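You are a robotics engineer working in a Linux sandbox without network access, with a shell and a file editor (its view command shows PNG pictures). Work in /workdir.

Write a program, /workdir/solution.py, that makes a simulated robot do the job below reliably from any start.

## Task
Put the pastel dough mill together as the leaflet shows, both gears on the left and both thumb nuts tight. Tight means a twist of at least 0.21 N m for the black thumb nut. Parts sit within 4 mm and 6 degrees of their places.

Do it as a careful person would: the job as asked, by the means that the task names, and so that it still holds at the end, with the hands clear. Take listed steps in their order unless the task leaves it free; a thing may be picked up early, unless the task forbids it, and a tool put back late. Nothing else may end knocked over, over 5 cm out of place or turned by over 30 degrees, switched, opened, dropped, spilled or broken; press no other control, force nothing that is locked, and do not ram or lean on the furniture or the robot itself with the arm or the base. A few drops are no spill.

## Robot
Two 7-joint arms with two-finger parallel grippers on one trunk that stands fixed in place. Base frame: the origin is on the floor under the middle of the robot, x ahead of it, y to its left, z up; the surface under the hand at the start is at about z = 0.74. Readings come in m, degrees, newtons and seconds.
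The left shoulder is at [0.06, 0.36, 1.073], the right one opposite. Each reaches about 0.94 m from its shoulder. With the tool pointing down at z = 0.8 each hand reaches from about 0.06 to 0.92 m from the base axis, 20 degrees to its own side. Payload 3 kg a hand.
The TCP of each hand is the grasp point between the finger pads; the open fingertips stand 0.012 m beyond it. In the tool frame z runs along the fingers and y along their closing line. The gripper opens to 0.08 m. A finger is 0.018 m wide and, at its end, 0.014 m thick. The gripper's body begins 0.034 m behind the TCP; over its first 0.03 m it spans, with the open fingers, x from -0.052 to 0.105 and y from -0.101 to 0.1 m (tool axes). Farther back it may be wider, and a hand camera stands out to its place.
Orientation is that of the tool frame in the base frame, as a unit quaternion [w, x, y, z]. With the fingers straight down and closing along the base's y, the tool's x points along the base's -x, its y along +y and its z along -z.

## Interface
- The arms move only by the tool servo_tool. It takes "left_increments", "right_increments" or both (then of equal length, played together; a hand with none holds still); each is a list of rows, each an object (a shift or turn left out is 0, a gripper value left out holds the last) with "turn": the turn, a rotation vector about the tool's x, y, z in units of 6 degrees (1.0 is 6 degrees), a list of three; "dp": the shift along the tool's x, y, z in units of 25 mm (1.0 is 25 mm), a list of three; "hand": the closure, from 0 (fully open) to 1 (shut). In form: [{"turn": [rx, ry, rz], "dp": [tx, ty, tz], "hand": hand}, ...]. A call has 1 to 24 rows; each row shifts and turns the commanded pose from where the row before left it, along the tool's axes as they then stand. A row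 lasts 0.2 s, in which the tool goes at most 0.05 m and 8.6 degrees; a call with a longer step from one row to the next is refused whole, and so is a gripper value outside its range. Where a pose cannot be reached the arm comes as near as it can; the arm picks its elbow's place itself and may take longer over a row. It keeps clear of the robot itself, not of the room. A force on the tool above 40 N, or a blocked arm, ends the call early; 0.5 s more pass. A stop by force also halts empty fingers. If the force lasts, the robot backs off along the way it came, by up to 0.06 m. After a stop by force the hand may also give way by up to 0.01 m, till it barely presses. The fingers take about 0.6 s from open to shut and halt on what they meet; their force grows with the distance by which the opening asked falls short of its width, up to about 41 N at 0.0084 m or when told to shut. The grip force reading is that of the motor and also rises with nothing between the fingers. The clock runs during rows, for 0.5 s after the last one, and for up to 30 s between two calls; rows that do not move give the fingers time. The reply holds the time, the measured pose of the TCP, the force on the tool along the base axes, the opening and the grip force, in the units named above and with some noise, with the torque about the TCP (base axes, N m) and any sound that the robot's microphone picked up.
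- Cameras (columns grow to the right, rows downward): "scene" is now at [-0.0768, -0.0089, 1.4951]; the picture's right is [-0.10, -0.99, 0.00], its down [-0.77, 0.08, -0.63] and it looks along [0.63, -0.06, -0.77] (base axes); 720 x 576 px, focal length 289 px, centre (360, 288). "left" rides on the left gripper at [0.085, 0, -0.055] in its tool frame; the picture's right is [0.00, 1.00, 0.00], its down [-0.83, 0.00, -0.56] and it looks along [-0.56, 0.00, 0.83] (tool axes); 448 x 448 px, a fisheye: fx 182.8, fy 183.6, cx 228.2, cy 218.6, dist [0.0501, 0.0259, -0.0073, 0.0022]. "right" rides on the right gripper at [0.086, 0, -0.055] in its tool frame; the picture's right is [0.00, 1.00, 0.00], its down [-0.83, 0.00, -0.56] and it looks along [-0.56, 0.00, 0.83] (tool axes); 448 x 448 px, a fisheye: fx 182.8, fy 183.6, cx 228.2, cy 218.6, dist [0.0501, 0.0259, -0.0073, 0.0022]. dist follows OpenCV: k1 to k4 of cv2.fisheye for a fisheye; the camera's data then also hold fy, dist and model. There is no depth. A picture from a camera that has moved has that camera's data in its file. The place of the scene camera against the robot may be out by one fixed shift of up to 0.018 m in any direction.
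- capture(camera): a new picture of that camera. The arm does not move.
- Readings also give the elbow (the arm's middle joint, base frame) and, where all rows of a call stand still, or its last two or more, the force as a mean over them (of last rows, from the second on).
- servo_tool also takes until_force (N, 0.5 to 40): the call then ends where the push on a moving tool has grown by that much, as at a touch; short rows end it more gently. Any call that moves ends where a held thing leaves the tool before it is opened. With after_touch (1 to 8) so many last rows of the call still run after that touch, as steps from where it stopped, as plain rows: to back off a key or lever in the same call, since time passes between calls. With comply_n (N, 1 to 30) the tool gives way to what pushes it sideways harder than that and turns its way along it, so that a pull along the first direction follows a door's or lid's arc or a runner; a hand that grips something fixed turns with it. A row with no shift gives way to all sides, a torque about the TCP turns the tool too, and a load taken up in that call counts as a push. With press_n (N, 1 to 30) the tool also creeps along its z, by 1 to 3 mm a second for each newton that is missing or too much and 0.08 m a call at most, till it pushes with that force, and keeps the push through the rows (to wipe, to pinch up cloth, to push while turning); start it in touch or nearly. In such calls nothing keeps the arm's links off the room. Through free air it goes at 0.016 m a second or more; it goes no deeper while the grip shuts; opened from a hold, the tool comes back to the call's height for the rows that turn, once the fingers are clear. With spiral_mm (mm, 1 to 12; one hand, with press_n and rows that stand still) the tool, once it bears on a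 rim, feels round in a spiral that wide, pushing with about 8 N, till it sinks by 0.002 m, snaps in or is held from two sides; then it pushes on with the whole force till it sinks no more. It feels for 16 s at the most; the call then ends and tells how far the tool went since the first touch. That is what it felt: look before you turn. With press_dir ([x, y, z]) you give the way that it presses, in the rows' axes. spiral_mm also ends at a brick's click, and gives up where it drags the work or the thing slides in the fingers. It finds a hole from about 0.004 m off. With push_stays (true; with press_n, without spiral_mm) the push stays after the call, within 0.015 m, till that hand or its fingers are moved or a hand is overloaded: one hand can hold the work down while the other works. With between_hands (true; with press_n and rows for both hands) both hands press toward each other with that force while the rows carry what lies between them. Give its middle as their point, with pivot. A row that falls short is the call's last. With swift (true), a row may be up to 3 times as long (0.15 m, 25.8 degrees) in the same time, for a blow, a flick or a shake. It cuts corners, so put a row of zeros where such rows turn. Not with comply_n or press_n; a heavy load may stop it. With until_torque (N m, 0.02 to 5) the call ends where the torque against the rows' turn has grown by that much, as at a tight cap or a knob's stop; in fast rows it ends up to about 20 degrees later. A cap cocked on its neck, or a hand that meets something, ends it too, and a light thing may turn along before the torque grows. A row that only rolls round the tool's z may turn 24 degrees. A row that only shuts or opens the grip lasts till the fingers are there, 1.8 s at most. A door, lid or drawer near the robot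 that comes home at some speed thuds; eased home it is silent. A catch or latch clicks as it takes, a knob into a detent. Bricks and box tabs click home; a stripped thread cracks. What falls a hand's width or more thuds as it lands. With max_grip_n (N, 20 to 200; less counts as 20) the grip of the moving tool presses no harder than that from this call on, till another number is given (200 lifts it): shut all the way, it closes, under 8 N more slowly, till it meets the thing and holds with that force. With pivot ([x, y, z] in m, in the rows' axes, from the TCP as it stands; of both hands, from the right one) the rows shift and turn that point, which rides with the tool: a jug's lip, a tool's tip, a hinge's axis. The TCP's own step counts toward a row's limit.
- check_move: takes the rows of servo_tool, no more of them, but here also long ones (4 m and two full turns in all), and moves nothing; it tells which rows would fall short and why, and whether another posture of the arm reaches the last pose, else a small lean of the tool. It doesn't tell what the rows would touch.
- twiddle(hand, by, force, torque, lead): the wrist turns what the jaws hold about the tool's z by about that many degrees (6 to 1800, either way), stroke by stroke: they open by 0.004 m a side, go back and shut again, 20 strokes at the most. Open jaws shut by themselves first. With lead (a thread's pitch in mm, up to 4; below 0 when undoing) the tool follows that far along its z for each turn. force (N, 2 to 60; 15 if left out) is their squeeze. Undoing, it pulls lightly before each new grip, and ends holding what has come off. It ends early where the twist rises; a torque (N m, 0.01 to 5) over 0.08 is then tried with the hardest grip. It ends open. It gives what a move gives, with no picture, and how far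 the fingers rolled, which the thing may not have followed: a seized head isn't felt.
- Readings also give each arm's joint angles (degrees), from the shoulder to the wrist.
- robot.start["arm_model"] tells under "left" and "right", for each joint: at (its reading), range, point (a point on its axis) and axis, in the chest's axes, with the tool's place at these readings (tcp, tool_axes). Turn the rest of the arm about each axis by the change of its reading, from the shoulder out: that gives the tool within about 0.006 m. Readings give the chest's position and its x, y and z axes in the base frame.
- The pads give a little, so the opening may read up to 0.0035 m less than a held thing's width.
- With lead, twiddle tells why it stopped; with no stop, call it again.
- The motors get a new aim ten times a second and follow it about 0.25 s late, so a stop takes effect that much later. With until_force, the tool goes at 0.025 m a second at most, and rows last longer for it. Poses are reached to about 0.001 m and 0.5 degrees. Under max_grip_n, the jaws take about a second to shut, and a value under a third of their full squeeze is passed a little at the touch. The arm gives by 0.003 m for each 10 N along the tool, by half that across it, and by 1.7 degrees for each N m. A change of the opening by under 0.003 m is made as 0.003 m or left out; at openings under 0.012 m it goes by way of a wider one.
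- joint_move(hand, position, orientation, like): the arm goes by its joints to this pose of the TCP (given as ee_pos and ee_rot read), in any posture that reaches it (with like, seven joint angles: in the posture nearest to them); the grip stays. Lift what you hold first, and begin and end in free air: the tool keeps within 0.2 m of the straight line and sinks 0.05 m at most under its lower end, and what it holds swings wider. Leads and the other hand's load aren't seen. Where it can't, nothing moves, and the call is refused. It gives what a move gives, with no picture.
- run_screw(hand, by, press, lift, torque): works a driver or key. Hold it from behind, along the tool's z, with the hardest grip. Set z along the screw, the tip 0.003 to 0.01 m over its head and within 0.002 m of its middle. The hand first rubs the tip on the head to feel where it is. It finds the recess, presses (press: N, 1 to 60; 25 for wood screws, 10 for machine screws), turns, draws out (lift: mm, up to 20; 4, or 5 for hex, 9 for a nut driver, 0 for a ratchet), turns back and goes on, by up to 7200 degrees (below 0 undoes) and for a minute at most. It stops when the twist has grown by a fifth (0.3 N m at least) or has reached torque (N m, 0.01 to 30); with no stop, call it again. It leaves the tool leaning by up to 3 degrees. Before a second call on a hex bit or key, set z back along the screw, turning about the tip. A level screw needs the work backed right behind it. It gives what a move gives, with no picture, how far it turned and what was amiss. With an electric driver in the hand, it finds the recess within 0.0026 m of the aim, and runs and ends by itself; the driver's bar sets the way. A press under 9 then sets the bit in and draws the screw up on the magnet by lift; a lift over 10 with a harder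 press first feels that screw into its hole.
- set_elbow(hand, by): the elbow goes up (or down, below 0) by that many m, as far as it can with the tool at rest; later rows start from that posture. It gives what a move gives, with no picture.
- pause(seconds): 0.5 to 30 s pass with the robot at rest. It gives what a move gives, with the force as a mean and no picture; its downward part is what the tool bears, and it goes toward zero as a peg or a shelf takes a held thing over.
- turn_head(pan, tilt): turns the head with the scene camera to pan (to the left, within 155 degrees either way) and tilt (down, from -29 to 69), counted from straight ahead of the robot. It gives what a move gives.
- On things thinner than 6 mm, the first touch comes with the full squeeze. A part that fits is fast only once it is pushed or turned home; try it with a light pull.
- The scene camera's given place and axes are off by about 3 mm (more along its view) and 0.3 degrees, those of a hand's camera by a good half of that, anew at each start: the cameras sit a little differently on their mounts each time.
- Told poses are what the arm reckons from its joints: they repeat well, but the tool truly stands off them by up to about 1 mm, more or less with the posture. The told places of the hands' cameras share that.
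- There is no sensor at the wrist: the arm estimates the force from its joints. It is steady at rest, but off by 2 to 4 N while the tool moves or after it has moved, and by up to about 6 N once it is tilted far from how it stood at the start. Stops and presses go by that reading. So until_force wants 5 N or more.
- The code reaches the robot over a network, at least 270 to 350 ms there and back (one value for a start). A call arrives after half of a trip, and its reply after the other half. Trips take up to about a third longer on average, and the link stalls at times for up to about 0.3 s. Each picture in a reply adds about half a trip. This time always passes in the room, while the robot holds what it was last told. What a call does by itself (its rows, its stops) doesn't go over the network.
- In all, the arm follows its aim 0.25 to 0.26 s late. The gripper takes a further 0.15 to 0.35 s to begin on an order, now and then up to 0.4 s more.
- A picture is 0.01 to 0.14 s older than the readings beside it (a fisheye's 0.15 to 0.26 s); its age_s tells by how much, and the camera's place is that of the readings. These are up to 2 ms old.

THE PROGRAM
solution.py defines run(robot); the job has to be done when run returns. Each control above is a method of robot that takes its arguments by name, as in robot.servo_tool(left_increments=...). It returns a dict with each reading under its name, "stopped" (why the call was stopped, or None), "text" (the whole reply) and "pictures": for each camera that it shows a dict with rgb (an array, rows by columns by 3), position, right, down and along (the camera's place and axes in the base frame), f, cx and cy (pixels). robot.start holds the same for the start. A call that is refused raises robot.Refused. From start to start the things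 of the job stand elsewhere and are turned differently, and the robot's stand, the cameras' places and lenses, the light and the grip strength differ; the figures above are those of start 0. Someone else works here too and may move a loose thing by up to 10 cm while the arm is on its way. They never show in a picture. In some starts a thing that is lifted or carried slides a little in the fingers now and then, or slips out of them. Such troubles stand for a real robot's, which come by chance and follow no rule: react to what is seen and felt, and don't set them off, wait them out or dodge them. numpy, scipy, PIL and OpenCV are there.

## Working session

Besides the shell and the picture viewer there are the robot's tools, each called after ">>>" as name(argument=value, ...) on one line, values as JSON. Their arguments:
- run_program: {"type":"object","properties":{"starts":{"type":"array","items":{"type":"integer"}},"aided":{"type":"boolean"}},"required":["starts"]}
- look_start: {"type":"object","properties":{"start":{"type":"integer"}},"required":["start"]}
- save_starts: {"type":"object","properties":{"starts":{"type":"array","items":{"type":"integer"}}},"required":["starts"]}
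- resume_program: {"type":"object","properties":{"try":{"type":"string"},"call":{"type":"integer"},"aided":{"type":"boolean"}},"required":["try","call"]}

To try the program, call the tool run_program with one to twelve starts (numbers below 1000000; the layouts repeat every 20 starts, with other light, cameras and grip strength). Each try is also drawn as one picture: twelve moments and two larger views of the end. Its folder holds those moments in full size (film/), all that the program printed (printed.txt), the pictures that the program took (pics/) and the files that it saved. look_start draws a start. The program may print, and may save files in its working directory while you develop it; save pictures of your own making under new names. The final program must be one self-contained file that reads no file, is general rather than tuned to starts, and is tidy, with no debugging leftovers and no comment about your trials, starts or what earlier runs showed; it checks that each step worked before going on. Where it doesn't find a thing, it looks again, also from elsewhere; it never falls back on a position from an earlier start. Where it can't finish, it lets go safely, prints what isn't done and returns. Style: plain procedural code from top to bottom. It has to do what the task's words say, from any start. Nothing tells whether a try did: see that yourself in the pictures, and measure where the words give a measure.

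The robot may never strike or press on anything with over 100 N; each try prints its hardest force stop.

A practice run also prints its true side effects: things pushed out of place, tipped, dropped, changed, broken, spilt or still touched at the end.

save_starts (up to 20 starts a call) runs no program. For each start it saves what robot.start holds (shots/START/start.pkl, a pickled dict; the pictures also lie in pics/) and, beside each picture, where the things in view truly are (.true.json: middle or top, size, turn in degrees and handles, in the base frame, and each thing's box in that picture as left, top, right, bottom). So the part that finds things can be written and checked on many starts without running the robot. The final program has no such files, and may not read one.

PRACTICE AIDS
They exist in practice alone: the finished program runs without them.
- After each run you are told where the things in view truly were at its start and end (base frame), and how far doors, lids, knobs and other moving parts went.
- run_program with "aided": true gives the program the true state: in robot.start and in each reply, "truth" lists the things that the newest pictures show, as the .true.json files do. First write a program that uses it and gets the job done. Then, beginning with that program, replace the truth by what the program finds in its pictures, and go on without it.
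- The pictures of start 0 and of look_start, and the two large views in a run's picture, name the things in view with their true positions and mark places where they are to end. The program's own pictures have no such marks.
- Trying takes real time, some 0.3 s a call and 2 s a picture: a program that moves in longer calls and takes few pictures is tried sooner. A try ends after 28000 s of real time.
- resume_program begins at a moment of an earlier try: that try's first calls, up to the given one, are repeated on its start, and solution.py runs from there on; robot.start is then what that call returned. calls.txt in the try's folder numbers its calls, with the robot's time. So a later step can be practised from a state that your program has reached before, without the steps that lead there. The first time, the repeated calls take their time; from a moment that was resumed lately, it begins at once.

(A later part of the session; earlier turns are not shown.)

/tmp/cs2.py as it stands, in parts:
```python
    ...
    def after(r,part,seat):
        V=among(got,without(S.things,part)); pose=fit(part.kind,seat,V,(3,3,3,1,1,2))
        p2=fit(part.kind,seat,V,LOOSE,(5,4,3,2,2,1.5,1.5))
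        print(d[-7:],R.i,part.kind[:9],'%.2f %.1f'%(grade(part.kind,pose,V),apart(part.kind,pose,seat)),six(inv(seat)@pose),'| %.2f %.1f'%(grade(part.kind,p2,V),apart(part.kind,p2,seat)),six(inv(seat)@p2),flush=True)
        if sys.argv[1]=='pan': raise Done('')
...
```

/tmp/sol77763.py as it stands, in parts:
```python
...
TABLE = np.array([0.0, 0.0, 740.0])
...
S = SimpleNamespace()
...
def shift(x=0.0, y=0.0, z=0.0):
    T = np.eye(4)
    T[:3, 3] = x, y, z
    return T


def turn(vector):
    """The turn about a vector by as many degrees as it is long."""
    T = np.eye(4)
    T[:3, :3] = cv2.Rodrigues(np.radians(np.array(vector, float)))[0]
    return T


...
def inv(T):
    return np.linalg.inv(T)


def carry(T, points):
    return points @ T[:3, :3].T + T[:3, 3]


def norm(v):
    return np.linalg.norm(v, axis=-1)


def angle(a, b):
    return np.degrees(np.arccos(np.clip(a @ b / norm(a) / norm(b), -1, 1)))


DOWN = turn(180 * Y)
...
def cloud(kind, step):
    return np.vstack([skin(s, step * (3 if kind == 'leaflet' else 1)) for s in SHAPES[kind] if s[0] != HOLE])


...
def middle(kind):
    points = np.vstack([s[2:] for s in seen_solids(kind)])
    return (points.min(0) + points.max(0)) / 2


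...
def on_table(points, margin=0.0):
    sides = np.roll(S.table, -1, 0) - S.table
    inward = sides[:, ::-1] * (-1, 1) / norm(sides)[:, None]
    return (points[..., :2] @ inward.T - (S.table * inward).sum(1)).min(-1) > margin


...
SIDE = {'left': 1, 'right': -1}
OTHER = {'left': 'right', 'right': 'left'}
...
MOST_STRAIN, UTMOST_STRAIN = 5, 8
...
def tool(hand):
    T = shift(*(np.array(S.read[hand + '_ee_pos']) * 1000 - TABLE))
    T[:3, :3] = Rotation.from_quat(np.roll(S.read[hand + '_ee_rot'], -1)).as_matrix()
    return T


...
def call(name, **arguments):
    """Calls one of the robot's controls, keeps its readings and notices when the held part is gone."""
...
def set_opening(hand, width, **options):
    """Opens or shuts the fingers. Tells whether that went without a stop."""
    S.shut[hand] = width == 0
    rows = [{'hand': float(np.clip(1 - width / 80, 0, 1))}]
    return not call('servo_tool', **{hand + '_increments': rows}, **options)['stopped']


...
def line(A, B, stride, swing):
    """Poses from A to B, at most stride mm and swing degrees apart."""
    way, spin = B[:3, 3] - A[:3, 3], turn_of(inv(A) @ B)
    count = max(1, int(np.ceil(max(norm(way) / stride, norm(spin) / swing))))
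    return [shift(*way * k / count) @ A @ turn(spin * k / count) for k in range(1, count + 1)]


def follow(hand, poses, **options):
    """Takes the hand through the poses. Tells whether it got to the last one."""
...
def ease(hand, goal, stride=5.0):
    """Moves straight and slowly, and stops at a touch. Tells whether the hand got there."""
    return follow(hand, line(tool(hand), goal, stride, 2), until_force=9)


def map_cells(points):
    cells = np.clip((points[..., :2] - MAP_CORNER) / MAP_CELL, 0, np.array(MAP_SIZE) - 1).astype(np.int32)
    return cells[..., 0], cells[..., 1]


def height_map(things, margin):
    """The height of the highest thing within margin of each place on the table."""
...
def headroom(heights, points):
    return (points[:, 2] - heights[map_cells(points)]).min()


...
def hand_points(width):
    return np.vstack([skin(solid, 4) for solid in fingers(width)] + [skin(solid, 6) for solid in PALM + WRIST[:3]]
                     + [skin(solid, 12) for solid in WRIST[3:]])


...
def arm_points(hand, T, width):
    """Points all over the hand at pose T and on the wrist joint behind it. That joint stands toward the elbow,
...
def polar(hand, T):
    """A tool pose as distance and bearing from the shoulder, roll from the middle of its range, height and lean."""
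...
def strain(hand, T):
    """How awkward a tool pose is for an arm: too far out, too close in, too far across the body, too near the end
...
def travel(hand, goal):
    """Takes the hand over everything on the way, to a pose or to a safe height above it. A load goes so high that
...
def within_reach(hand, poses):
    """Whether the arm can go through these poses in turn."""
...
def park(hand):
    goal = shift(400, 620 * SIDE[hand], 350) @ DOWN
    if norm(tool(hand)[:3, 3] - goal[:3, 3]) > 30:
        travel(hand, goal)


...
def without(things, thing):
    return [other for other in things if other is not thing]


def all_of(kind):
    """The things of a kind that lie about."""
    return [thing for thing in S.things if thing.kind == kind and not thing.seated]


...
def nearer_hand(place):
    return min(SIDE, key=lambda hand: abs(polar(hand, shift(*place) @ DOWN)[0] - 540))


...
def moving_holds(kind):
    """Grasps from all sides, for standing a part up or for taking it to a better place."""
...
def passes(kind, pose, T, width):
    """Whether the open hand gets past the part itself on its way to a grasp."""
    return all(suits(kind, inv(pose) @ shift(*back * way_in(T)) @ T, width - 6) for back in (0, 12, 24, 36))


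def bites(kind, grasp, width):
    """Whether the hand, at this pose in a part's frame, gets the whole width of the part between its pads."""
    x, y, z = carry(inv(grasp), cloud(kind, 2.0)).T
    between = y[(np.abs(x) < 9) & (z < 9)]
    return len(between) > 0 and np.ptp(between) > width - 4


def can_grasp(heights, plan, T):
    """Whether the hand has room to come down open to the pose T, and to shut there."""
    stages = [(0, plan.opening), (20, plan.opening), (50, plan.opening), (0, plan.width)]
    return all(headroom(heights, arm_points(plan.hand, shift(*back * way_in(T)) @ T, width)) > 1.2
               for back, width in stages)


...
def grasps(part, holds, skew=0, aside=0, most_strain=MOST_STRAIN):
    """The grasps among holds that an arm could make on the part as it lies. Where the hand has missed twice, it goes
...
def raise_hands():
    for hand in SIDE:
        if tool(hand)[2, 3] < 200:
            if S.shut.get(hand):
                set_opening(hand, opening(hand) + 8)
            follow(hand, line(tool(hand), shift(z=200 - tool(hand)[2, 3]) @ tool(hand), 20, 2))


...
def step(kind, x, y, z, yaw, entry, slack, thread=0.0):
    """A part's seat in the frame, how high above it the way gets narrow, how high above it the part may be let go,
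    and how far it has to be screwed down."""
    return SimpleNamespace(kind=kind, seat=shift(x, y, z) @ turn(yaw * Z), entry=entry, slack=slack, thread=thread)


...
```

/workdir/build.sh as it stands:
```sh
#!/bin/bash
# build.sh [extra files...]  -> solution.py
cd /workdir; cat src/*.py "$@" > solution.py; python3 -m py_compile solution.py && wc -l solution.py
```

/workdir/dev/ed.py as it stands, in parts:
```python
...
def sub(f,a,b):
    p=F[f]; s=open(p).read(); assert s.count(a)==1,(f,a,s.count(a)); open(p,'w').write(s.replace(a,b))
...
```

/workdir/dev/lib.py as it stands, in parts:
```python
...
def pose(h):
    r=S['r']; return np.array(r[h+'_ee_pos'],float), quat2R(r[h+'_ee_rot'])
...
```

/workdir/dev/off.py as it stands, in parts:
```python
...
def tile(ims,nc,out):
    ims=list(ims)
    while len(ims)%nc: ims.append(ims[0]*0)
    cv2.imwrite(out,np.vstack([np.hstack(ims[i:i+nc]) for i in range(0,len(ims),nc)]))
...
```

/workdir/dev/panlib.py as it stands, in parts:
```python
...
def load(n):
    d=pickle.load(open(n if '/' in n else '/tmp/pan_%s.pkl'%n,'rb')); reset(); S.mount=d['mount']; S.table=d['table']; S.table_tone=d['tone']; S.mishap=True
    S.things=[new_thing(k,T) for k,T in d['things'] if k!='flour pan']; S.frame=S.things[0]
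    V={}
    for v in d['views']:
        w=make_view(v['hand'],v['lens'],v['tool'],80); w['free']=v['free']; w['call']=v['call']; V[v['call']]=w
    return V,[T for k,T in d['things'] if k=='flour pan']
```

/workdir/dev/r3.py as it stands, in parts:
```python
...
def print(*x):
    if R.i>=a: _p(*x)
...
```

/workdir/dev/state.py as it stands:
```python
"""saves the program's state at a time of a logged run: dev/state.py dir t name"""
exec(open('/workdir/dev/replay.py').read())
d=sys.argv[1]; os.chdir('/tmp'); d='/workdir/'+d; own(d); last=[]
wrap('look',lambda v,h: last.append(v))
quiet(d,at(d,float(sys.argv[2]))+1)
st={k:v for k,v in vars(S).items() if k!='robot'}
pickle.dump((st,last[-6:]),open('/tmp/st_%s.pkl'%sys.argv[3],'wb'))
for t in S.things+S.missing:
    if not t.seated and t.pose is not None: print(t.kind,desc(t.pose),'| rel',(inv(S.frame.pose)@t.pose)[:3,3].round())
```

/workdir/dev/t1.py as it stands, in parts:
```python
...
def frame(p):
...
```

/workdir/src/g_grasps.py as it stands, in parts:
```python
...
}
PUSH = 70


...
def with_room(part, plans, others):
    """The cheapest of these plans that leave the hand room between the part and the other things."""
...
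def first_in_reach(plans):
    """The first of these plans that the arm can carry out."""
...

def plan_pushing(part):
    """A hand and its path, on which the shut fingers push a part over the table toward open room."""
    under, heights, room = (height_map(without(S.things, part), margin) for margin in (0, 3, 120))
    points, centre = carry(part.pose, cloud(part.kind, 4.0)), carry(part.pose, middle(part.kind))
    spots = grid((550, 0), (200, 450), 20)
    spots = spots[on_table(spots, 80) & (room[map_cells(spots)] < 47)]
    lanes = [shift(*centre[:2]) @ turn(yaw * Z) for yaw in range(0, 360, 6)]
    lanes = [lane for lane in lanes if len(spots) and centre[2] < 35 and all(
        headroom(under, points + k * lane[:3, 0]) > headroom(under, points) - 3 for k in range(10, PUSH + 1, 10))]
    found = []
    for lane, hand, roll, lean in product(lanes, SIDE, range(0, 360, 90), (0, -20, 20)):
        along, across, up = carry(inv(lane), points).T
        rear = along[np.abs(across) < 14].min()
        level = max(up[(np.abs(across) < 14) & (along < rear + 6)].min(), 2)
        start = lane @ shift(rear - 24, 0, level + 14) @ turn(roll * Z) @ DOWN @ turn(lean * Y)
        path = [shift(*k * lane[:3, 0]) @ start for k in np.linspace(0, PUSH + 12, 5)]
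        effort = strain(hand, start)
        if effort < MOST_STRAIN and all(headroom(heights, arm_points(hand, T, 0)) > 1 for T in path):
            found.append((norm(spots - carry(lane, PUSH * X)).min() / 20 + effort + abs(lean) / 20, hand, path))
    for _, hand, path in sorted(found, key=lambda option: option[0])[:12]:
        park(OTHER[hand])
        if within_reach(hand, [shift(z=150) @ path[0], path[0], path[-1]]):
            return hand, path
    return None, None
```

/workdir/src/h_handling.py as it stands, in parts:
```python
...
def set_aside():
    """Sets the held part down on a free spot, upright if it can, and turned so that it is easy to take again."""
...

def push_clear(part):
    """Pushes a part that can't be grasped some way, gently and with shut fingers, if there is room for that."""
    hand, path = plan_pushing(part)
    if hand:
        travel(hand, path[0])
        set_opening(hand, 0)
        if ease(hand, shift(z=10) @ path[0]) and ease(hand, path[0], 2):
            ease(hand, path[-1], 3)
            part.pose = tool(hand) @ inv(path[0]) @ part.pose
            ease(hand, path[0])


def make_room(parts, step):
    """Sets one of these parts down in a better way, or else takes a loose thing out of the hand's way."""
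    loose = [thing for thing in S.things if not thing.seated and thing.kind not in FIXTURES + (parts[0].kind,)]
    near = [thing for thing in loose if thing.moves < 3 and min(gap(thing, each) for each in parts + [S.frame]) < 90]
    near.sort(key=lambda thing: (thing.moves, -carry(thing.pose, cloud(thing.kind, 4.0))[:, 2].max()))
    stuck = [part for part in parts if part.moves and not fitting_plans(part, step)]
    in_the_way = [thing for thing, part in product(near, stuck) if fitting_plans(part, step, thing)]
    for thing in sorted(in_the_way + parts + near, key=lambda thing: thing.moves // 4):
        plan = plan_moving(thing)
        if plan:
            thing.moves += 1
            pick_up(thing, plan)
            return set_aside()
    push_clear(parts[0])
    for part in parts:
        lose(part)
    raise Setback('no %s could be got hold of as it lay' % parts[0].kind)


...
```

```bash
cd /workdir && export OMP_NUM_THREADS=1 OPENBLAS_NUM_THREADS=1 && 
nohup setsid bash -c 'python3 dev/state.py runs/053_start28 760 a28 > /tmp/a28.txt 2>&1; python3 dev/state.py runs/053_start33 1275 a33 > /tmp/a33.txt 2>&1' >/dev/null 2>&1 &
cd /workdir; export OMP_NUM_THREADS=1 OPENBLAS_NUM_THREADS=1; nohup setsid bash -c 'python3 dev/state.py runs/053_start37 650 a37 > /tmp/a37.txt 2>&1; python3 dev/state.py runs/053_start39 1530 a39 > /tmp/a39.txt 2>&1' >/dev/null 2>&1 &
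sleep 420; tail -n 14 /tmp/a28.txt /tmp/a37.txt /tmp/a33.txt /tmp/a39.txt; cat /workdir/dev/off.py
```

```text
==> /tmp/a28.txt <==

==> /tmp/a37.txt <==

==> /tmp/a33.txt <==

==> /tmp/a39.txt <==
import os
os.environ['OMP_NUM_THREADS']=os.environ['OPENBLAS_NUM_THREADS']='1'
"""offline helpers"""
import sys,pickle,json,glob,os,time
_src=''.join(open(f).read() for f in sorted(glob.glob('/workdir/src/[a-y]_*.py')))
_fn='/tmp/sol%d.py'%(len(_src)); open(_fn,'w').write(_src)
exec(compile(_src,_fn,'exec'))
np.set_printoptions(precision=2,suppress=True,linewidth=200)
def reset():
    S.rays={}; S.table_tone={}; S.mount={h:np.eye(4) for h in('left','right')}; S.things=[]; S.table=None; S.barred=[]; S.misses=[]; S.shut={}
reset()
def toolT(r,h):
    q=r[h+'_ee_rot']; T=shift(*(np.array(r[h+'_ee_pos'])*1000-TABLE)); T[:3,:3]=Rotation.from_quat([*q[1:],q[0]]).as_matrix(); return T
def oldview(path,h):
    d=pickle.load(open(path,'rb')); return make_view(h,d['pic'],toolT(d['r'],h),d['r'][h+'_width']*1000)
def truepose(t):
    k=t['name']; c=np.array(t['centre'])*1000-TABLE; y=t['yaw']
    if k in('bottom bearing','spacer block','top bearing'): return k,shift(c[0],c[1],0)@turn((y+90)*Z)
    if k=='black thumb nut': return 'thumb nut',shift(c[0],c[1],0)
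    if k=='top plate': return k,shift(c[0],c[1],14)@turn(y*Z)
    if k=='wooden rest': return 'plate rest',shift(c[0],c[1],0)@turn(y*Z)
    if k=='plain roller': return k,shift(*c)@turn(y*Z)@shift(6.5)
    if k=='hand wheel roller': return k,shift(*c)@turn(y*Z)@turn(-t['tilt']*Y)@shift(-17)
    if k=='leaflet': return k,shift(c[0],c[1],0)@turn(y*Z)@shift(0,-97,5)@turn(61*X)
    return k,shift(c[0],c[1],0)@turn(y*Z)
def tile(ims,nc,out):
    ims=list(ims)
    while len(ims)%nc: ims.append(ims[0]*0)
    cv2.imwrite(out,np.vstack([np.hstack(ims[i:i+nc]) for i in range(0,len(ims),nc)]))
def overlay(v,items,crop=None,size=448):
    im=np.clip(255*(v['lens']['rgb'][...,::-1]/220.)**0.8,0,255).astype(np.uint8)
    c,h=np.array([228.,218]),224
    if crop is not None:
        p,d=project(v,crop[0][None].astype(float)); c=p[0]; h=max(12,crop[1]*183/d[0])
    s=size/2/h; A=np.array([[-s,0,size/2+s*c[0]],[0,-s,size/2+s*c[1]]])
    im=cv2.warpAffine(im,A,(size,size),flags=cv2.INTER_CUBIC)
    for k,T in items:
        for p in edge_points(v,k,T)[1]@A[:,:2].T+A[:,2]: cv2.circle(im,(int(p[0]*16),int(p[1]*16)),10,(255,0,0),-1,cv2.LINE_AA,4)
    return im
def cmap(v):
    pal=np.array([[0,200,0],[0,0,255],[0,220,255],[255,0,255],[255,255,255],[30,100,170]],np.float32)
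    return np.clip(np.nan_to_num(v['colours'][...,:6])@pal*(v['free']>50)[...,None],0,255).astype(np.uint8)[::-1,::-1]
def desc(T): return f"{T[:3,3].round(1)} yaw {np.degrees(np.arctan2(T[1,0],T[0,0])):.1f} up {T[2,:3].round(2)}"
def readlog(d):
    L=[]; f=open(d+'/log.pkl','rb')
    while True:
        try: L.append(pickle.load(f))
        except Exception: return L
def withpics(d):
    """log entries with rgb filled in lazily: returns log and dict index->png path"""
    L=readlog(d); files=sorted(glob.glob(d+'/pics/*.png'),key=lambda p:int(os.path.basename(p).split('_')[0])); files=[p for p in files if not os.path.basename(p).startswith('000')]
    idx=[i for i,(n,kw,r) in enumerate(L) if i and not isinstance(r,str) and r.get('pictures')]
    if len(files)==len(idx)+2: return L,dict(zip(idx,files[2:]))
    return L,dict(zip(idx,files))
def logviews(d,only=None):
    L,P=withpics(d); rd={}; out=[]; S.mount={h:inv(toolT(L[0][2],h))@told_pose(L[0][2]['pictures'][h]) for h in SIDE}
    for i,(n,kw,r) in enumerate(L):
        if isinstance(r,str): continue
        rd.update(r)
        if i in P and (only is None or not out or i in only):
            h=kw['camera']; pic=dict(r['pictures'][h],rgb=cv2.imread(P[i])[...,::-1])
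            v=make_view(h,pic,toolT(rd,h),rd[h+'_width']*1000); v['truth']=r.get('truth'); v['call']=i; out.append(v)
    return out
def alltruth(V):
    seen={}
    for v in V:
        for t in v['truth'] or []:
            k,T=truepose(t)
            if not any(k==a and norm(T[:3,3]-B[:3,3])<8 for a,B in seen.values()): seen[len(seen)]=(k,T)
    return list(seen.values())
```

```bash
sleep 300; ps aux | grep state.py | grep -v grep | cut -c1-150; tail -n 14 /tmp/a28.txt /tmp/a37.txt /tmp/a33.txt /tmp/a39.txt; uptime
```

```text
==> /tmp/a28.txt <==

==> /tmp/a37.txt <==

==> /tmp/a33.txt <==

==> /tmp/a39.txt <==
 05:01:10 up 12:17,  0 users,  load average: 0.01, 0.22, 1.40
```

```bash
cd /workdir; ls -la /tmp/a28.txt /tmp/a37.txt /tmp/a33.txt /tmp/a39.txt /tmp/st_* ; free -m; ls runs/053_start28 runs/053_start37; ls runs/053_start28/pics | wc -l; df -h /workdir /tmp | cat
```

```text
-rw-r--r-- 1 agent agent        0 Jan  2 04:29 /tmp/a28.txt
-rw-r--r-- 1 agent agent        0 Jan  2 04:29 /tmp/a33.txt
-rw-r--r-- 1 agent agent        0 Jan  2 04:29 /tmp/a37.txt
-rw-r--r-- 1 agent agent        0 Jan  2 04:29 /tmp/a39.txt
-rw-r--r-- 1 agent agent 66250608 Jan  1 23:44 /tmp/st_25.pkl
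-rw-r--r-- 1 agent agent 66250198 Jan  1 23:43 /tmp/st_29.pkl
-rw-r--r-- 1 agent agent 66250889 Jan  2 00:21 /tmp/st_37.pkl
-rw-r--r-- 1 agent agent 66250984 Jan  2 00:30 /tmp/st_p20.pkl
-rw-r--r-- 1 agent agent 66250281 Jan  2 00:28 /tmp/st_p36.pkl
               total        used        free      shared  buff/cache   available
Mem:            3984         311        3731          13         130        3673
Swap:              0           0           0
runs/053_start28:
calls.txt
film
film.png
log.pkl
pics
printed.txt
solution.py
story.txt

runs/053_start37:
calls.txt
film
film.png
log.pkl
pics
printed.txt
solution.py
story.txt
196
Filesystem      Size  Used Avail Use% Mounted on
/dev/vda        252G  6.6G   75G   9% /
/dev/vda        252G  6.6G   75G   9% /
```

```bash
cd /workdir; which setsid nohup; ( timeout 520 python3 dev/state.py runs/053_start28 760 a28 > /tmp/a28.txt 2>&1 & timeout 520 python3 dev/state.py runs/053_start37 650 a37 > /tmp/a37.txt 2>&1 & sleep 120; free -m; wait ); tail -n 14 /tmp/a28.txt /tmp/a37.txt
```

```text
/bin/nohup
               total        used        free      shared  buff/cache   available
Mem:            3984        1317        2541          13         364        2667
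Swap:              0           0           0
==> /tmp/a28.txt <==
frame [607.2  49.6  -0.1] yaw -0.1 up [-0. -0.  1.] | rel [-0. -0.  0.]
leaflet [839.7 268.7   5. ] yaw -96.2 up [0.   0.87 0.48] | rel [232. 219.   5.]
plate rest [438.4  24.1   0.1] yaw 100.3 up [0. 0. 1.] | rel [-169.  -26.   -0.]
roller rest [ 669.3 -183.9    0.5] yaw -82.5 up [0. 0. 1.] | rel [  62. -233.    1.]
thumb nut [ 461.5 -248.9   -4.1] yaw -71.9 up [-0.02 -0.    1.  ] | rel [-145. -299.   -4.]
top bearing [423.9 335.1   0. ] yaw 7.9 up [-0. -0.  1.] | rel [-184.  285.   -0.]
spacer block [410.7 235.1   0.8] yaw 141.6 up [0. 0. 1.] | rel [-197.  185.    1.]
hand wheel roller [ 620.  -417.8   27.4] yaw -90.0 up [0.07 0.   1.  ] | rel [  14. -467.   27.]
plain roller [ 541.  -307.9   19.8] yaw -89.2 up [-0.01 -0.01  1.  ] | rel [ -66. -358.   20.]
top bearing [659.9 360.1   0.3] yaw -89.9 up [-0.  0.  1.] | rel [ 52. 311.   0.]
spacer block [580. 500.   0.] yaw 120.0 up [0. 0. 1.] | rel [-28. 450.   0.]
thumb nut [ 440.3 -121.3    0.4] yaw -57.2 up [ 0. -0.  1.] | rel [-167. -171.    0.]
top plate [ 780. -400.    0.] yaw 90.0 up [0. 0. 1.] | rel [ 174. -449.    0.]
bottom bearing [ 676.3 -134.3   21.9] yaw -50.0 up [ 0. -0. -1.] | rel [  69. -184.   22.]

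==> /tmp/a37.txt <==
frame [608.   99.6  -0.3] yaw -0.0 up [-0. -0.  1.] | rel [-0. -0.  0.]
leaflet [825.5 336.7   5. ] yaw -93.8 up [0.   0.87 0.48] | rel [217. 237.   6.]
plate rest [454.1  99.3  -0. ] yaw 87.4 up [ 0. -0.  1.] | rel [-154.   -0.    0.]
roller rest [ 577.9 -136.9   -0.1] yaw -89.7 up [ 0. -0.  1.] | rel [ -30. -237.   -0.]
thumb nut [456.4 -90.1   0.9] yaw -80.0 up [-0. -0.  1.] | rel [-152. -190.    1.]
thumb nut [ 456.5 -265.3    1. ] yaw -97.2 up [ 0. -0.  1.] | rel [-151. -365.    1.]
top bearing [438.3 249.9   0.5] yaw -158.6 up [-0.  0.  1.] | rel [-170.  150.    1.]
top bearing [559.4 330.    1.1] yaw -120.7 up [-0. -0.  1.] | rel [-49. 230.   2.]
spacer block [601.3 455.1   0.3] yaw 12.5 up [ 0. -0.  1.] | rel [ -7. 355.   1.]
spacer block [495.  327.3   0.7] yaw -7.3 up [ 0. -0.  1.] | rel [-113.  228.    1.]
hand wheel roller [ 778.9 -198.1   27.4] yaw -60.0 up [0.07 0.   1.  ] | rel [ 171. -298.   28.]
top plate [560. 600.   0.] yaw 120.0 up [0. 0. 1.] | rel [-48. 500.   1.]
plain roller [ 620. -366.   20.] yaw -90.0 up [0. 0. 1.] | rel [  12. -466.   20.]
bottom bearing [567.4 103.6  11.6] yaw -89.7 up [-0.01  0.27  0.96] | rel [-41.   4.  12.]which: no setsid in (/usr/local/sbin:/usr/local/bin:/usr/sbin:/usr/bin:/sbin:/bin)
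```

```bash
cd /workdir; ( timeout 560 python3 dev/state.py runs/053_start33 1275 a33 > /tmp/a33.txt 2>&1 & timeout 560 python3 dev/state.py runs/053_start39 1530 a39 > /tmp/a39.txt 2>&1 & wait ); tail -n 14 /tmp/a33.txt /tmp/a39.txt
```

```text
==> /tmp/a33.txt <==
frame [ 558.3 -100.1   -0.3] yaw 0.0 up [-0. -0.  1.] | rel [0. 0. 0.]
leaflet [702.3 210.6   5. ] yaw -91.4 up [0.   0.87 0.48] | rel [144. 311.   5.]
plate rest [418.7 -49.9   0.1] yaw 80.5 up [-0.  0.  1.] | rel [-140.   50.    0.]
roller rest [ 506.6 -322.7   -0.3] yaw 99.2 up [0. 0. 1.] | rel [ -52. -223.   -0.]
thumb nut [ 390.9 -355.4    0.9] yaw 154.3 up [0. 0. 1.] | rel [-168. -255.    1.]
thumb nut [ 370.4 -436.2    0.8] yaw -149.8 up [0. 0. 1.] | rel [-188. -336.    1.]
top plate [480. 220.   0.] yaw 150.0 up [0. 0. 1.] | rel [-78. 320.   0.]
top bearing [719.2 -22.2  10.7] yaw -125.5 up [-0.  1.  0.] | rel [161.  78.  11.]

==> /tmp/a39.txt <==
frame [457.6 -50.   -0.3] yaw -0.1 up [-0. -0.  1.] | rel [0. 0. 0.]
leaflet [641.6 167.1   5. ] yaw -85.2 up [0.   0.87 0.48] | rel [184. 217.   5.]
plate rest [305.3  -1.9  -0.1] yaw 118.9 up [-0.  0.  1.] | rel [-152.   48.    0.]
roller rest [ 574.  -237.4    0.4] yaw -113.0 up [-0.  0.  1.] | rel [ 117. -187.    1.]
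thumb nut [ 488.1 -189.3   24.8] yaw 32.8 up [ 0. -0. -1.] | rel [  31. -139.   25.]
```

```bash
cd /workdir; cat > dev/st4.py <<'E'
exec(open('/workdir/dev/off.py').read())
import matplotlib
E
cat > dev/st4.py <<'E'
"""top view of a saved state, and why grasps fail"""
exec(open('/workdir/dev/off.py').read())
from collections import Counter
ims=[]
for n in sys.argv[1:]:
    st,views=pickle.load(open('/tmp/st_%s.pkl'%n,'rb')); vars(S).update(st); S.things=S.things+S.missing; p=S.things[-1]
    others=without(S.things,p); H=height_map(others,0); c=carry(p.pose,middle(p.kind))
    im=cv2.applyColorMap(np.clip(H*1.6+30*(H>0),0,255).astype(np.uint8),cv2.COLORMAP_JET); im[height_map([p],0)>0]=255
    i,j=map_cells(c); im=cv2.copyMakeBorder(im,120,120,120,120,cv2.BORDER_CONSTANT)[i:i+240,j:j+240][::-1,::-1]
    ims.append(cv2.resize(im,(480,480),interpolation=cv2.INTER_NEAREST))
    t0=time.time(); plans=grasps(p,moving_holds(p.kind),0,0,8); tight=height_map(others,3); res=[]
    for pl in plans:
        T=pl.pose@pl.grasp; pl.opening=min(80,pl.span+8)
        pts=arm_points(pl.hand,T,pl.opening); room=pts[:,2]-tight[map_cells(pts)]; k=room.argmin()
        res.append((room[k].round(1),pl.hand,pl.width,round(angle(-Z,T[:3,2])),'at',carry(inv(T),pts[k]).round(),'bites',bites(p.kind,pl.grasp,pl.width),'passes',passes(p.kind,pl.pose,T,pl.opening),'can',can_grasp(tight,pl,T),'strain',round(strain(pl.hand,T),1)))
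    print(n,p.kind,len(plans),'%.0fs'%(time.time()-t0),'misses',len(S.misses),'barred',len(S.barred))
    for r in sorted(res,key=lambda r:-r[0])[:5]: print('  ',*r)
tile(ims,2,'viz/a.png')
E
timeout 400 python3 dev/st4.py a28 a37 a33 a39
```

```text
a28 bottom bearing 672 10s misses 0 barred 0
   -25.2 left 36 4 at [ 9. 29. 12.] bites True passes True can False strain 6.0
   -25.2 right 36 4 at [ 9. 29. 12.] bites True passes True can False strain 0.0
   -25.2 left 36 4 at [ -9. -29.  12.] bites True passes True can False strain 5.9
   -25.2 right 36 4 at [ -9. -29.  12.] bites True passes True can False strain 4.9
   -25.2 left 36 4 at [ -9. -29.  12.] bites True passes True can False strain 5.9
a37 bottom bearing 722 6s misses 0 barred 0
   -1.5 left 36 32 at [  9. -36.   5.] bites True passes True can False strain 0.0
   -1.5 right 36 32 at [  9. -36.   5.] bites True passes True can False strain 0.0
   -1.5 left 36 32 at [-9. 36.  5.] bites True passes True can False strain 0.0
   -1.5 right 36 32 at [-9. 36.  5.] bites True passes True can False strain 0.0
   -1.5 left 36 32 at [-9. 36.  5.] bites True passes True can False strain 0.0
a33 top bearing 1131 23s misses 0 barred 0
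   -20.2 left 43.0 20 at [ 32. 104. -88.] bites True passes True can False strain 2.3
   -20.2 right 43.0 20 at [ 32. 104. -88.] bites True passes True can False strain 0.0
   -20.2 left 43.0 20 at [ -32. -104.  -88.] bites True passes True can False strain 1.4
   -20.2 right 43.0 20 at [ -32. -104.  -88.] bites True passes True can False strain 7.5
   -21.7 left 43.0 20 at [  32.   86. -105.] bites True passes True can False strain 2.3
a39 thumb nut 4590 39s misses 0 barred 0
   -11.0 right 31 44 at [-22. 101. -34.] bites True passes True can False strain 0.0
   -11.0 right 31 44 at [-22. 102. -34.] bites True passes True can False strain 0.0
   -13.2 right 31 44 at [-22. 102. -34.] bites True passes True can False strain 0.0
   -13.2 right 31 44 at [-22. 102. -34.] bites True passes True can False strain 0.0
   -13.6 right 31 36 at [-22.  90. -34.] bites True passes True can False strain 0.0
```

View /workdir/viz/a.png

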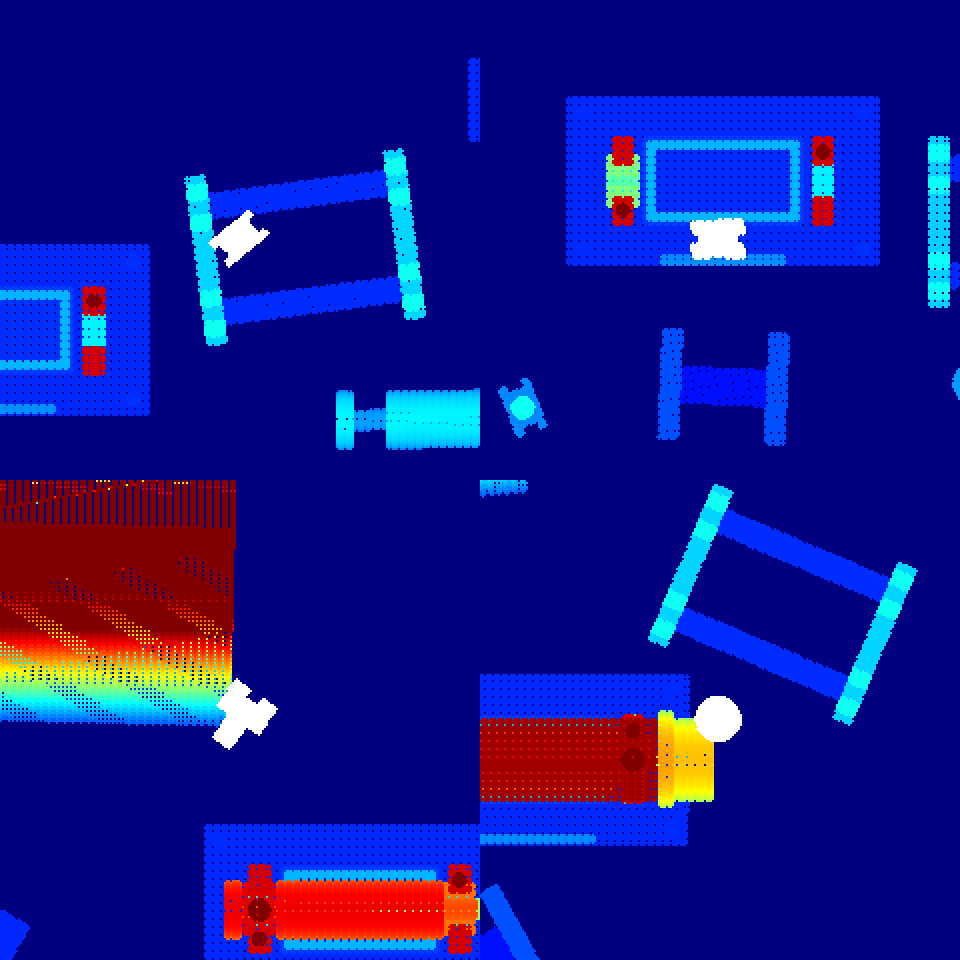

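```bash
cd /workdir
cat > dev/h_drag.py <<'E'


# ---- development only: does a part follow a fingertip that presses on it?
def _truth(kind, near):
    r = call('capture', camera='scene'); name = {'thumb nut': 'black thumb nut'}.get(kind, kind)
    c = [(np.array(t['centre']) * 1000 - TABLE, t.get('yaw'), t.get('tilt')) for t in r['truth'] if t['name'] == name]
    return min(c, key=lambda t: norm(t[0] - near)) if c else (near * np.nan, 0, 0)
def do_step(step):
    for kind, n, lean, across in (('bottom bearing', 0, 0, 0), ('bottom bearing', 1, 30, 0), ('thumb nut', 0, 0, 0), ('thumb nut', 1, -30, 1), ('spacer block', 0, 30, 1), ('top bearing', 0, -20, 0), ('top plate', 0, 30, 1), ('flour pan', 0, 0, 0)):
        part = all_of(kind)[n]; others = without(S.things, part); H = height_map(others, 6)
        pts = carry(part.pose, cloud(kind, 4.0)); top = pts[pts[:, 2] > pts[:, 2].max() - 1]; spot = top.mean(0)
        if kind == 'flour pan': spot = top[norm(top - spot).argmin()]
        hand = nearer_hand(spot); opts = []
        for yaw in range(0, 360, 15):
            A = shift(*spot) @ turn(yaw * Z) @ DOWN @ turn(lean * Y) @ shift(9 * np.sign(lean), 0, -12)
            if carry(A, np.array([9. * np.sign(lean), 0, 12]))[2] < spot[2] - 1: A = A @ shift(-18 * np.sign(lean))
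            for s in (1, -1):
                way = s * (turn(yaw * Z)[:3, across]) * 40
                if all(headroom(H, arm_points(hand, shift(*way * k) @ A, 0)) > 1 and (kind == 'top plate' or headroom(H, pts + way * k + 2 * Z) > 0) for k in (0, .5, 1)) and on_table(spot + way, 50):
                    opts.append((strain(hand, A) + abs(polar(hand, A)[2]) / 100 + (kind == 'top plate') * abs(way @ part.pose[:3, 0]), A, way))
        if not opts: print(kind, 'no room'); continue
        _, A, way = min(opts, key=lambda o: o[0])
        try:
            park('left'); park('right'); before = _truth(kind, spot)
            travel(hand, A); set_opening(hand, 0); ease(hand, shift(z=8) @ A); free = ease(hand, shift(z=-10) @ A, 2)
            B = tool(hand); f0 = S.read[hand + '_wrist_force']
            ok = follow(hand, line(B, shift(*way) @ B, 3, 2), press_n=8, press_dir=(-B[2, :3]).tolist(), until_force=20)
            C = tool(hand); f1 = S.read[hand + '_wrist_force']; st = S.read['stopped']
            raise_hands(); park(hand); after = _truth(kind, spot + way)
            print(kind, 'lean', lean, 'touch', not free, 'dz %.1f' % (B[2, 3] - A[2, 3]), 'hand', (C - B)[:3, 3].round(), 'part', (after[0] - before[0]).round(), before[1:], after[1:], np.round(f0), np.round(f1), ok, st)
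            part.pose = shift(*np.nan_to_num(after[0] - before[0])[:2]) @ part.pose
        except Setback as e: print(kind, e)
    return False
E
./build.sh dev/h_drag.py
```

```text
1695 solution.py
```

>>> run_program(starts=[33,22], aided=true)

```text
start 33: the program ran to its end; ended at 284 s after 105 calls; force stops 0; side effects: none; picture: runs/055_start33/film.png
truly, at the start (base frame, m): flour pan middle [0.507, 0.357, 0.751], turned 90.0 degrees; bottom bearing middle [0.686, -0.1, 0.751], turned 62.0 degrees; bottom bearing middle [0.363, 0.146, 0.751], turned 68.0 degrees; hand wheel roller middle [0.67, -0.267, 0.769], turned 75.0 degrees; spacer block middle [0.557, 0.186, 0.761], turned 114.0 degrees; spacer block middle [0.531, 0.105, 0.761], turned 158.0 degrees; plain roller middle [0.466, -0.322, 0.78], turned -81.0 degrees; top bearing middle [0.339, 0.05, 0.761], turned 14.0 degrees; top bearing middle [0.643, 0.068, 0.761], turned 53.0 degrees; top plate middle [0.419, -0.05, 0.758], turned -100.0 degrees; black thumb nut middle [0.39, -0.355, 0.752], turned -52.0 degrees; black thumb nut middle [0.369, -0.436, 0.752], turned -137.0 degrees; roller rest middle [0.506, -0.322, 0.761], turned -81.0 degrees; leaflet middle [0.801, 0.213, 0.873], turned -92.0 degrees; wooden rest middle [0.419, -0.05, 0.747], turned -100.0 degrees
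truly, at the end (base frame, m): flour pan middle [0.536, 0.329, 0.751], turned 90.0 degrees; bottom bearing middle [0.686, -0.1, 0.751], turned 62.0 degrees; bottom bearing middle [0.373, 0.108, 0.751], turned 68.0 degrees; hand wheel roller middle [0.67, -0.267, 0.769], turned 75.0 degrees; spacer block middle [0.557, 0.186, 0.761], turned 114.0 degrees; spacer block middle [0.565, 0.114, 0.761], turned 160.0 degrees; plain roller middle [0.466, -0.322, 0.78], turned -81.0 degrees; top bearing middle [0.339, 0.05, 0.761], turned 14.0 degrees; top bearing middle [0.623, 0.102, 0.761], turned 53.0 degrees; top plate middle [0.405, -0.047, 0.758], turned -100.0 degrees; black thumb nut middle [0.419, -0.327, 0.752], turned -52.0 degrees; black thumb nut middle [0.405, -0.417, 0.752], turned -137.0 degrees
bottom bearing lean 0 touch True dz 0.5 hand [ 11. -38.   0.] part [ 10. -38.   0.] (68.0, 0) (68.0, 0) [-2. -2.  8.] [-1.  1.  6.] True None
bottom bearing no room
thumb nut lean 0 touch True dz 0.5 hand [29. 29. -0.] part [29. 28.  0.] (-52.0, 0) (-52.0, 0) [-1. -0.  2.] [-3. -2.  7.] True None
thumb nut lean -30 touch True dz 0.0 hand [35. 20.  0.] part [36. 19.  0.] (-137.0, 0) (-137.0, 0) [1. 1. 1.] [-1. -1.  7.] True None
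spacer block lean 30 touch True dz 0.0 hand [38.  9. -0.] part [34.  9.  0.] (158.0, 0) (160.0, 0) [-0. -0. -2.] [-2. -3.  8.] True None
top bearing lean -20 touch True dz 0.6 hand [-20.  35.   0.] part [-20.  34.   0.] (53.0, 0) (53.0, 0) [-1. -0. -0.] [ 2. -2.  7.] True None
top plate lean 30 touch True dz 0.1 hand [-36.   9.  -0.] part [-14.   3.   0.] (-100.0, 0) (-100.0, 0) [-1. -1.  1.] [ 5. -0. 11.] True None
flour pan lean 0 touch True dz 0.2 hand [ 30. -28.   0.] part [ 29. -28.   0.] (90.0, 0) (90.0, 0) [1. 1. 1.] [-3.  1.  8.] True None
Not done: flour pan, bottom bearing, bottom bearing, hand wheel roller, spacer block, spacer block, plain roller, top bearing, top bearing, top plate, thumb nut, thumb nut

start 22: the program ran to its end; ended at 332 s after 118 calls; force stops 0; side effects: none; picture: runs/055_start22/film.png
truly, at the start (base frame, m): flour pan middle [0.514, 0.334, 0.751], turned 178.0 degrees; bottom bearing middle [0.379, 0.086, 0.751], turned -148.0 degrees; bottom bearing middle [0.516, 0.177, 0.751], turned 80.0 degrees; hand wheel roller middle [0.679, -0.29, 0.773], turned 173.0 degrees; spacer block middle [0.611, 0.125, 0.761], turned 120.0 degrees; spacer block middle [0.331, 0.302, 0.761], turned -86.0 degrees; plain roller middle [0.516, -0.236, 0.78], turned -111.0 degrees; top bearing middle [0.501, 0.251, 0.761], turned 100.0 degrees; top bearing middle [0.313, 0.239, 0.761], turned -15.0 degrees; top plate middle [0.382, -0.119, 0.758], turned -85.0 degrees; black thumb nut middle [0.395, -0.254, 0.752], turned 141.0 degrees; black thumb nut middle [0.307, -0.26, 0.752], turned 155.0 degrees; roller rest middle [0.551, -0.256, 0.761], turned -111.0 degrees
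truly, at the end (base frame, m): flour pan middle [0.495, 0.331, 0.751], turned -179.0 degrees; bottom bearing middle [0.369, 0.121, 0.751], turned -165.0 degrees; bottom bearing middle [0.498, 0.208, 0.751], turned 80.0 degrees; hand wheel roller middle [0.679, -0.29, 0.773], turned 173.0 degrees; spacer block middle [0.642, 0.151, 0.761], turned 120.0 degrees; spacer block middle [0.331, 0.302, 0.761], turned -86.0 degrees; plain roller middle [0.516, -0.236, 0.78], turned -111.0 degrees; top bearing middle [0.474, 0.278, 0.761], turned 100.0 degrees; top bearing middle [0.313, 0.239, 0.761], turned -15.0 degrees; top plate middle [0.386, -0.119, 0.758], turned -85.0 degrees; black thumb nut middle [0.387, -0.294, 0.752], turned 141.0 degrees; black thumb nut middle [0.327, -0.295, 0.752], turned 155.0 degrees
bottom bearing lean 0 touch True dz 0.2 hand [-19.  33.  -0.] part [-18.  31.   0.] (80.0, 0) (80.0, 0) [ 2.  1. -1.] [ 1. -3.  6.] True None
bottom bearing lean 30 touch True dz -2.1 hand [-10.  39.  -4.] part [-10.  35.   0.] (-148.0, 0) (-165.0, 0) [0. 2. 0.] [ 0. -2.  7.] True None
thumb nut lean 0 touch True dz 0.3 hand [ -9. -39.   0.] part [ -8. -40.   0.] (141.0, 0) (141.0, 0) [ 0.  1. -1.] [0. 2. 8.] True None
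thumb nut lean -30 touch True dz -0.2 hand [ 20. -34.  -0.] part [ 20. -35.   0.] (155.0, 0) (155.0, 0) [ 0.  2. -1.] [-2.  5.  8.] True None
spacer block lean 30 touch True dz -0.1 hand [29. 28. -0.] part [31. 26.  0.] (120.0, 0) (120.0, 0) [-0.  0. -2.] [-2. -1.  8.] True None
top bearing lean -20 touch True dz -0.0 hand [-27.  27.  -0.] part [-27.  27.   0.] (100.0, 0) (100.0, 0) [-0. -0.  0.] [ 2. -1.  8.] True None
top plate lean 30 touch True dz 0.0 hand [36. -2. -0.] part [4. 0. 0.] (-85.0, 0) (-85.0, 0) [ 0.  0. -2.] [-10.   2.  11.] True None
flour pan lean 0 touch True dz -0.2 hand [-26.  28.  -9.] part [-19.  -3.   0.] (178.0, 0) (-179.0, 0) [ 0.  1. -2.] [ 3. -0.  8.] True None
Not done: flour pan, bottom bearing, bottom bearing, hand wheel roller, spacer block, spacer block, plain roller, top bearing, top bearing, top plate, thumb nut, thumb nut
```

```bash
cd /workdir
cat dev/ed.py; cat > /tmp/e.py <<'E'
exec(open('/workdir/dev/ed.py').read())
sub('g',"PUSH = 70\n","")
s=open('/workdir/src/g_grasps.py').read()
s=s[:s.index("def plan_pushing(part):")]+'''def free_lanes(part):
    """The shifts by which a part that lies low can slide without running into anything, toward most room first."""
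    under, wide = (height_map(without(S.things, part), margin) for margin in (0, 10))
    points, centre = carry(part.pose, cloud(part.kind, 4.0)), carry(part.pose, middle(part.kind))
    crowd, lanes = cv2.GaussianBlur(wide, (0, 0), 25), []
    for length, yaw in product((45, 70), range(0, 360, 6)) if centre[2] < 35 else ():
        way = length * turn(yaw * Z)[:3, 0]
        overlaps = [np.maximum(under[map_cells(points + k * way)] - points[:, 2] - 3, 0).sum()
                    for k in np.linspace(0, 1, 8)]
        if max(overlaps) < overlaps[0] + 20 and on_table(centre + way, 70):
            lanes.append((crowd[map_cells(centre + way)] + norm((centre + way)[:2] - (550, 0)) / 40, way))
    return [way for _, way in sorted(lanes, key=lambda lane: lane[0])]


def touching_spots(part, way):
    """Where the fingertips can slide a part this way: (the spot, their own way, whether they press down).
    They push from behind it, or they press on its top and draw it along."""
    points, ahead = carry(part.pose, cloud(part.kind, 2.0)), way / norm(way)
    centre = carry(part.pose, middle(part.kind)) * (1, 1, 0)
    along, across, up = ((points - centre) @ np.c_[ahead, np.cross(Z, ahead), Z]).T
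    rear = along[np.abs(across) < 14].min()
    level = max(up[(np.abs(across) < 14) & (along < rear + 6)].min(), 2)
    top = points[up > up.max() - 2]
    return [(centre + (rear - 24) * ahead + (level + 2) * Z, way + 12 * ahead, False),
            (top[norm(top - top.mean(0) - 6 * ahead).argmin()], way, True)]


def plan_sliding(part):
    """How shut fingers can slide a part toward open room: the hand, its first pose, its way, and whether it presses."""
    heights = height_map(without(S.things, part), 3)
    for lane in free_lanes(part)[:30]:
        for spot, way, pressing in touching_spots(part, lane):
            options = []
            for hand, yaw, lean in product(SIDE, range(0, 360, 30), (0, -20, 20, -35, 35)):
                T = shift(*spot) @ turn(yaw * Z) @ DOWN @ turn(lean * Y) @ shift(9 * np.sign(lean), 0, -12)
                path = (arm_points(hand, shift(*k * way) @ T, 0) for k in np.linspace(0, 1, 5))
                effort = strain(hand, T)
                if effort < MOST_STRAIN and all(headroom(heights, points) > 1 for points in path):
                    options.append((effort + abs(lean) / 20, hand, T))
            for _, hand, T in sorted(options, key=lambda option: option[0])[:3]:
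                park(OTHER[hand])
                if within_reach(hand, [shift(z=150) @ T, T, shift(*way) @ T]):
                    return hand, T, way, pressing
    return None
'''
open('/workdir/src/g_grasps.py','w').write(s)
s=open('/workdir/src/h_handling.py').read()
a,b=s.index("def push_clear(part):"),s.index("def make_room(parts, step):")
s=s[:a]+'''def slide_clear(part, hand, start, way, pressing):
    """Gently slides a part that can't be grasped. Fingers that are to press on it have to feel its top first."""
    part.moves += 1
    travel(hand, start)
    set_opening(hand, 0)
    if ease(hand, shift(z=10) @ start) and ease(hand, shift(z=-8 * pressing) @ start, 2) != pressing:
        here = tool(hand)
        forces = dict(press_n=8, press_dir=(-here[2, :3]).tolist(), until_force=20) if pressing else dict(until_force=9)
        follow(hand, line(here, shift(*way) @ here, 3, 2), **forces)
        part.pose = shift(*(tool(hand) - here)[:2, 3]) @ part.pose
        ease(hand, shift(*12 * Z - way / 8) @ tool(hand))


'''+s[b:]
s=s.replace('''            return set_aside()
    push_clear(parts[0])
''','''            return set_aside()
        plan = thing.kind == step.kind and thing.losses and plan_sliding(thing)
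        if plan:
            slide_clear(thing, *plan)
            break
''').replace('"""Sets one of these parts down in a better way, or else takes a loose thing out of the hand\'s way."""','"""Sets one of these parts down in a better way or slides it clear, or takes a loose thing out of the way."""')
open('/workdir/src/h_handling.py','w').write(s)
E
python3 /tmp/e.py; cat > dev/st3.py <<'E'
exec(open('/workdir/dev/off.py').read())
park=lambda h:None; within_reach=lambda h,p:True
A=turn(30*Z)@DOWN@turn(20*Y)@shift(9,0,-12); print('lowest tip',carry(A,hand_points(0))[:,2].min().round(2))
for n in sys.argv[1:]:
    st,views=pickle.load(open('/tmp/st_%s.pkl'%n,'rb')); vars(S).update(st); S.things=S.things+S.missing; p=S.things[-1]
    print(n,p.kind,(inv(S.frame.pose)@p.pose)[:3,3].round(),'lanes',len(free_lanes(p)))
    for go in range(3):
        t0=time.time(); pl=plan_sliding(p)
        if not pl: print('   none','%.0fs'%(time.time()-t0)); break
        h,T,way,press=pl; A=inv(S.frame.pose)@T
        print('  ',h,'drag' if press else 'push',A[:3,3].round(),'way',way.round(),'y',A[:3,1].round(1),'z',A[:3,2].round(1),'%.0fs'%(time.time()-t0),flush=True)
        p.pose=shift(*way*(1 if press else 1-12/norm(way)))@p.pose; t0=time.time()
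        pl=first_in_reach(with_room(p,grasps(p,moving_holds(p.kind),0,0,8),without(S.things,p))); print('      then',pl and (round(pl.cost,1),pl.width),'%.0fs'%(time.time()-t0),flush=True)
        if pl: break
E
( timeout 500 python3 dev/st3.py a28 a33 a37 25 > /tmp/o1.txt 2>&1 & timeout 500 python3 dev/st3.py a39 p20 p36 29 37 > /tmp/o2.txt 2>&1 & wait ); cat /tmp/o1.txt /tmp/o2.txt
```

```text
import glob,os
F={os.path.basename(p)[0]:p for p in glob.glob('/workdir/src/*.py')}
def sub(f,a,b):
    p=F[f]; s=open(p).read(); assert s.count(a)==1,(f,a,s.count(a)); open(p,'w').write(s.replace(a,b))
def between(f,a,b,new):
    p=F[f]; s=open(p).read(); i=s.index(a); j=s.index(b,i) if b else len(s); open(p,'w').write(s[:i]+new+s[j:])
lowest tip 0.0
a28 bottom bearing [  69. -184.   22.] lanes 56
   right drag [  75. -185.   34.] way [ 67. -22.   0.] y [-0.  1.  0.] z [ 0.  0. -1.] 0s
      then (np.float64(20.2), 21) 5s
a33 top bearing [161.  78.  11.] lanes 62
   none 2s
a37 bottom bearing [-41.   4.  12.] lanes 0
   none 0s
25 top bearing [ 88. -28.  11.] lanes 66
   left drag [ 97. -20.  34.] way [ 52. -47.   0.] y [ 0. -1. -0.] z [ 0.  0. -1.] 0s
      then (np.float64(8.4), 14) 13s
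lowest tip 0.0
a39 thumb nut [  31. -139.   25.] lanes 58
   none 3s
p20 top plate [-84. -24.  21.] lanes 64
   left drag [-52.  28.  50.] way [-52. -47.   0.] y [-0. -1.  0.] z [ 0.3 -0.  -0.9] 0s
      then (np.float64(1.4), 58) 6s
p36 top plate [-97. -24.  11.] lanes 33
   right drag [-118.   52.   40.] way [-35. -61.   0.] y [-0.  1. -0.] z [ 0. -0. -1.] 0s
      then (np.float64(7.3), 58) 1s
29 top bearing [169. 113.  11.] lanes 75
   left drag [169.  96.  33.] way [-35. -61.   0.] y [-0.  1.  0.] z [ 0.  0. -1.] 0s
      then (np.float64(6.5), 14) 13s
37 thumb nut [ 309. -136.   10.] lanes 120
   none 1s
```

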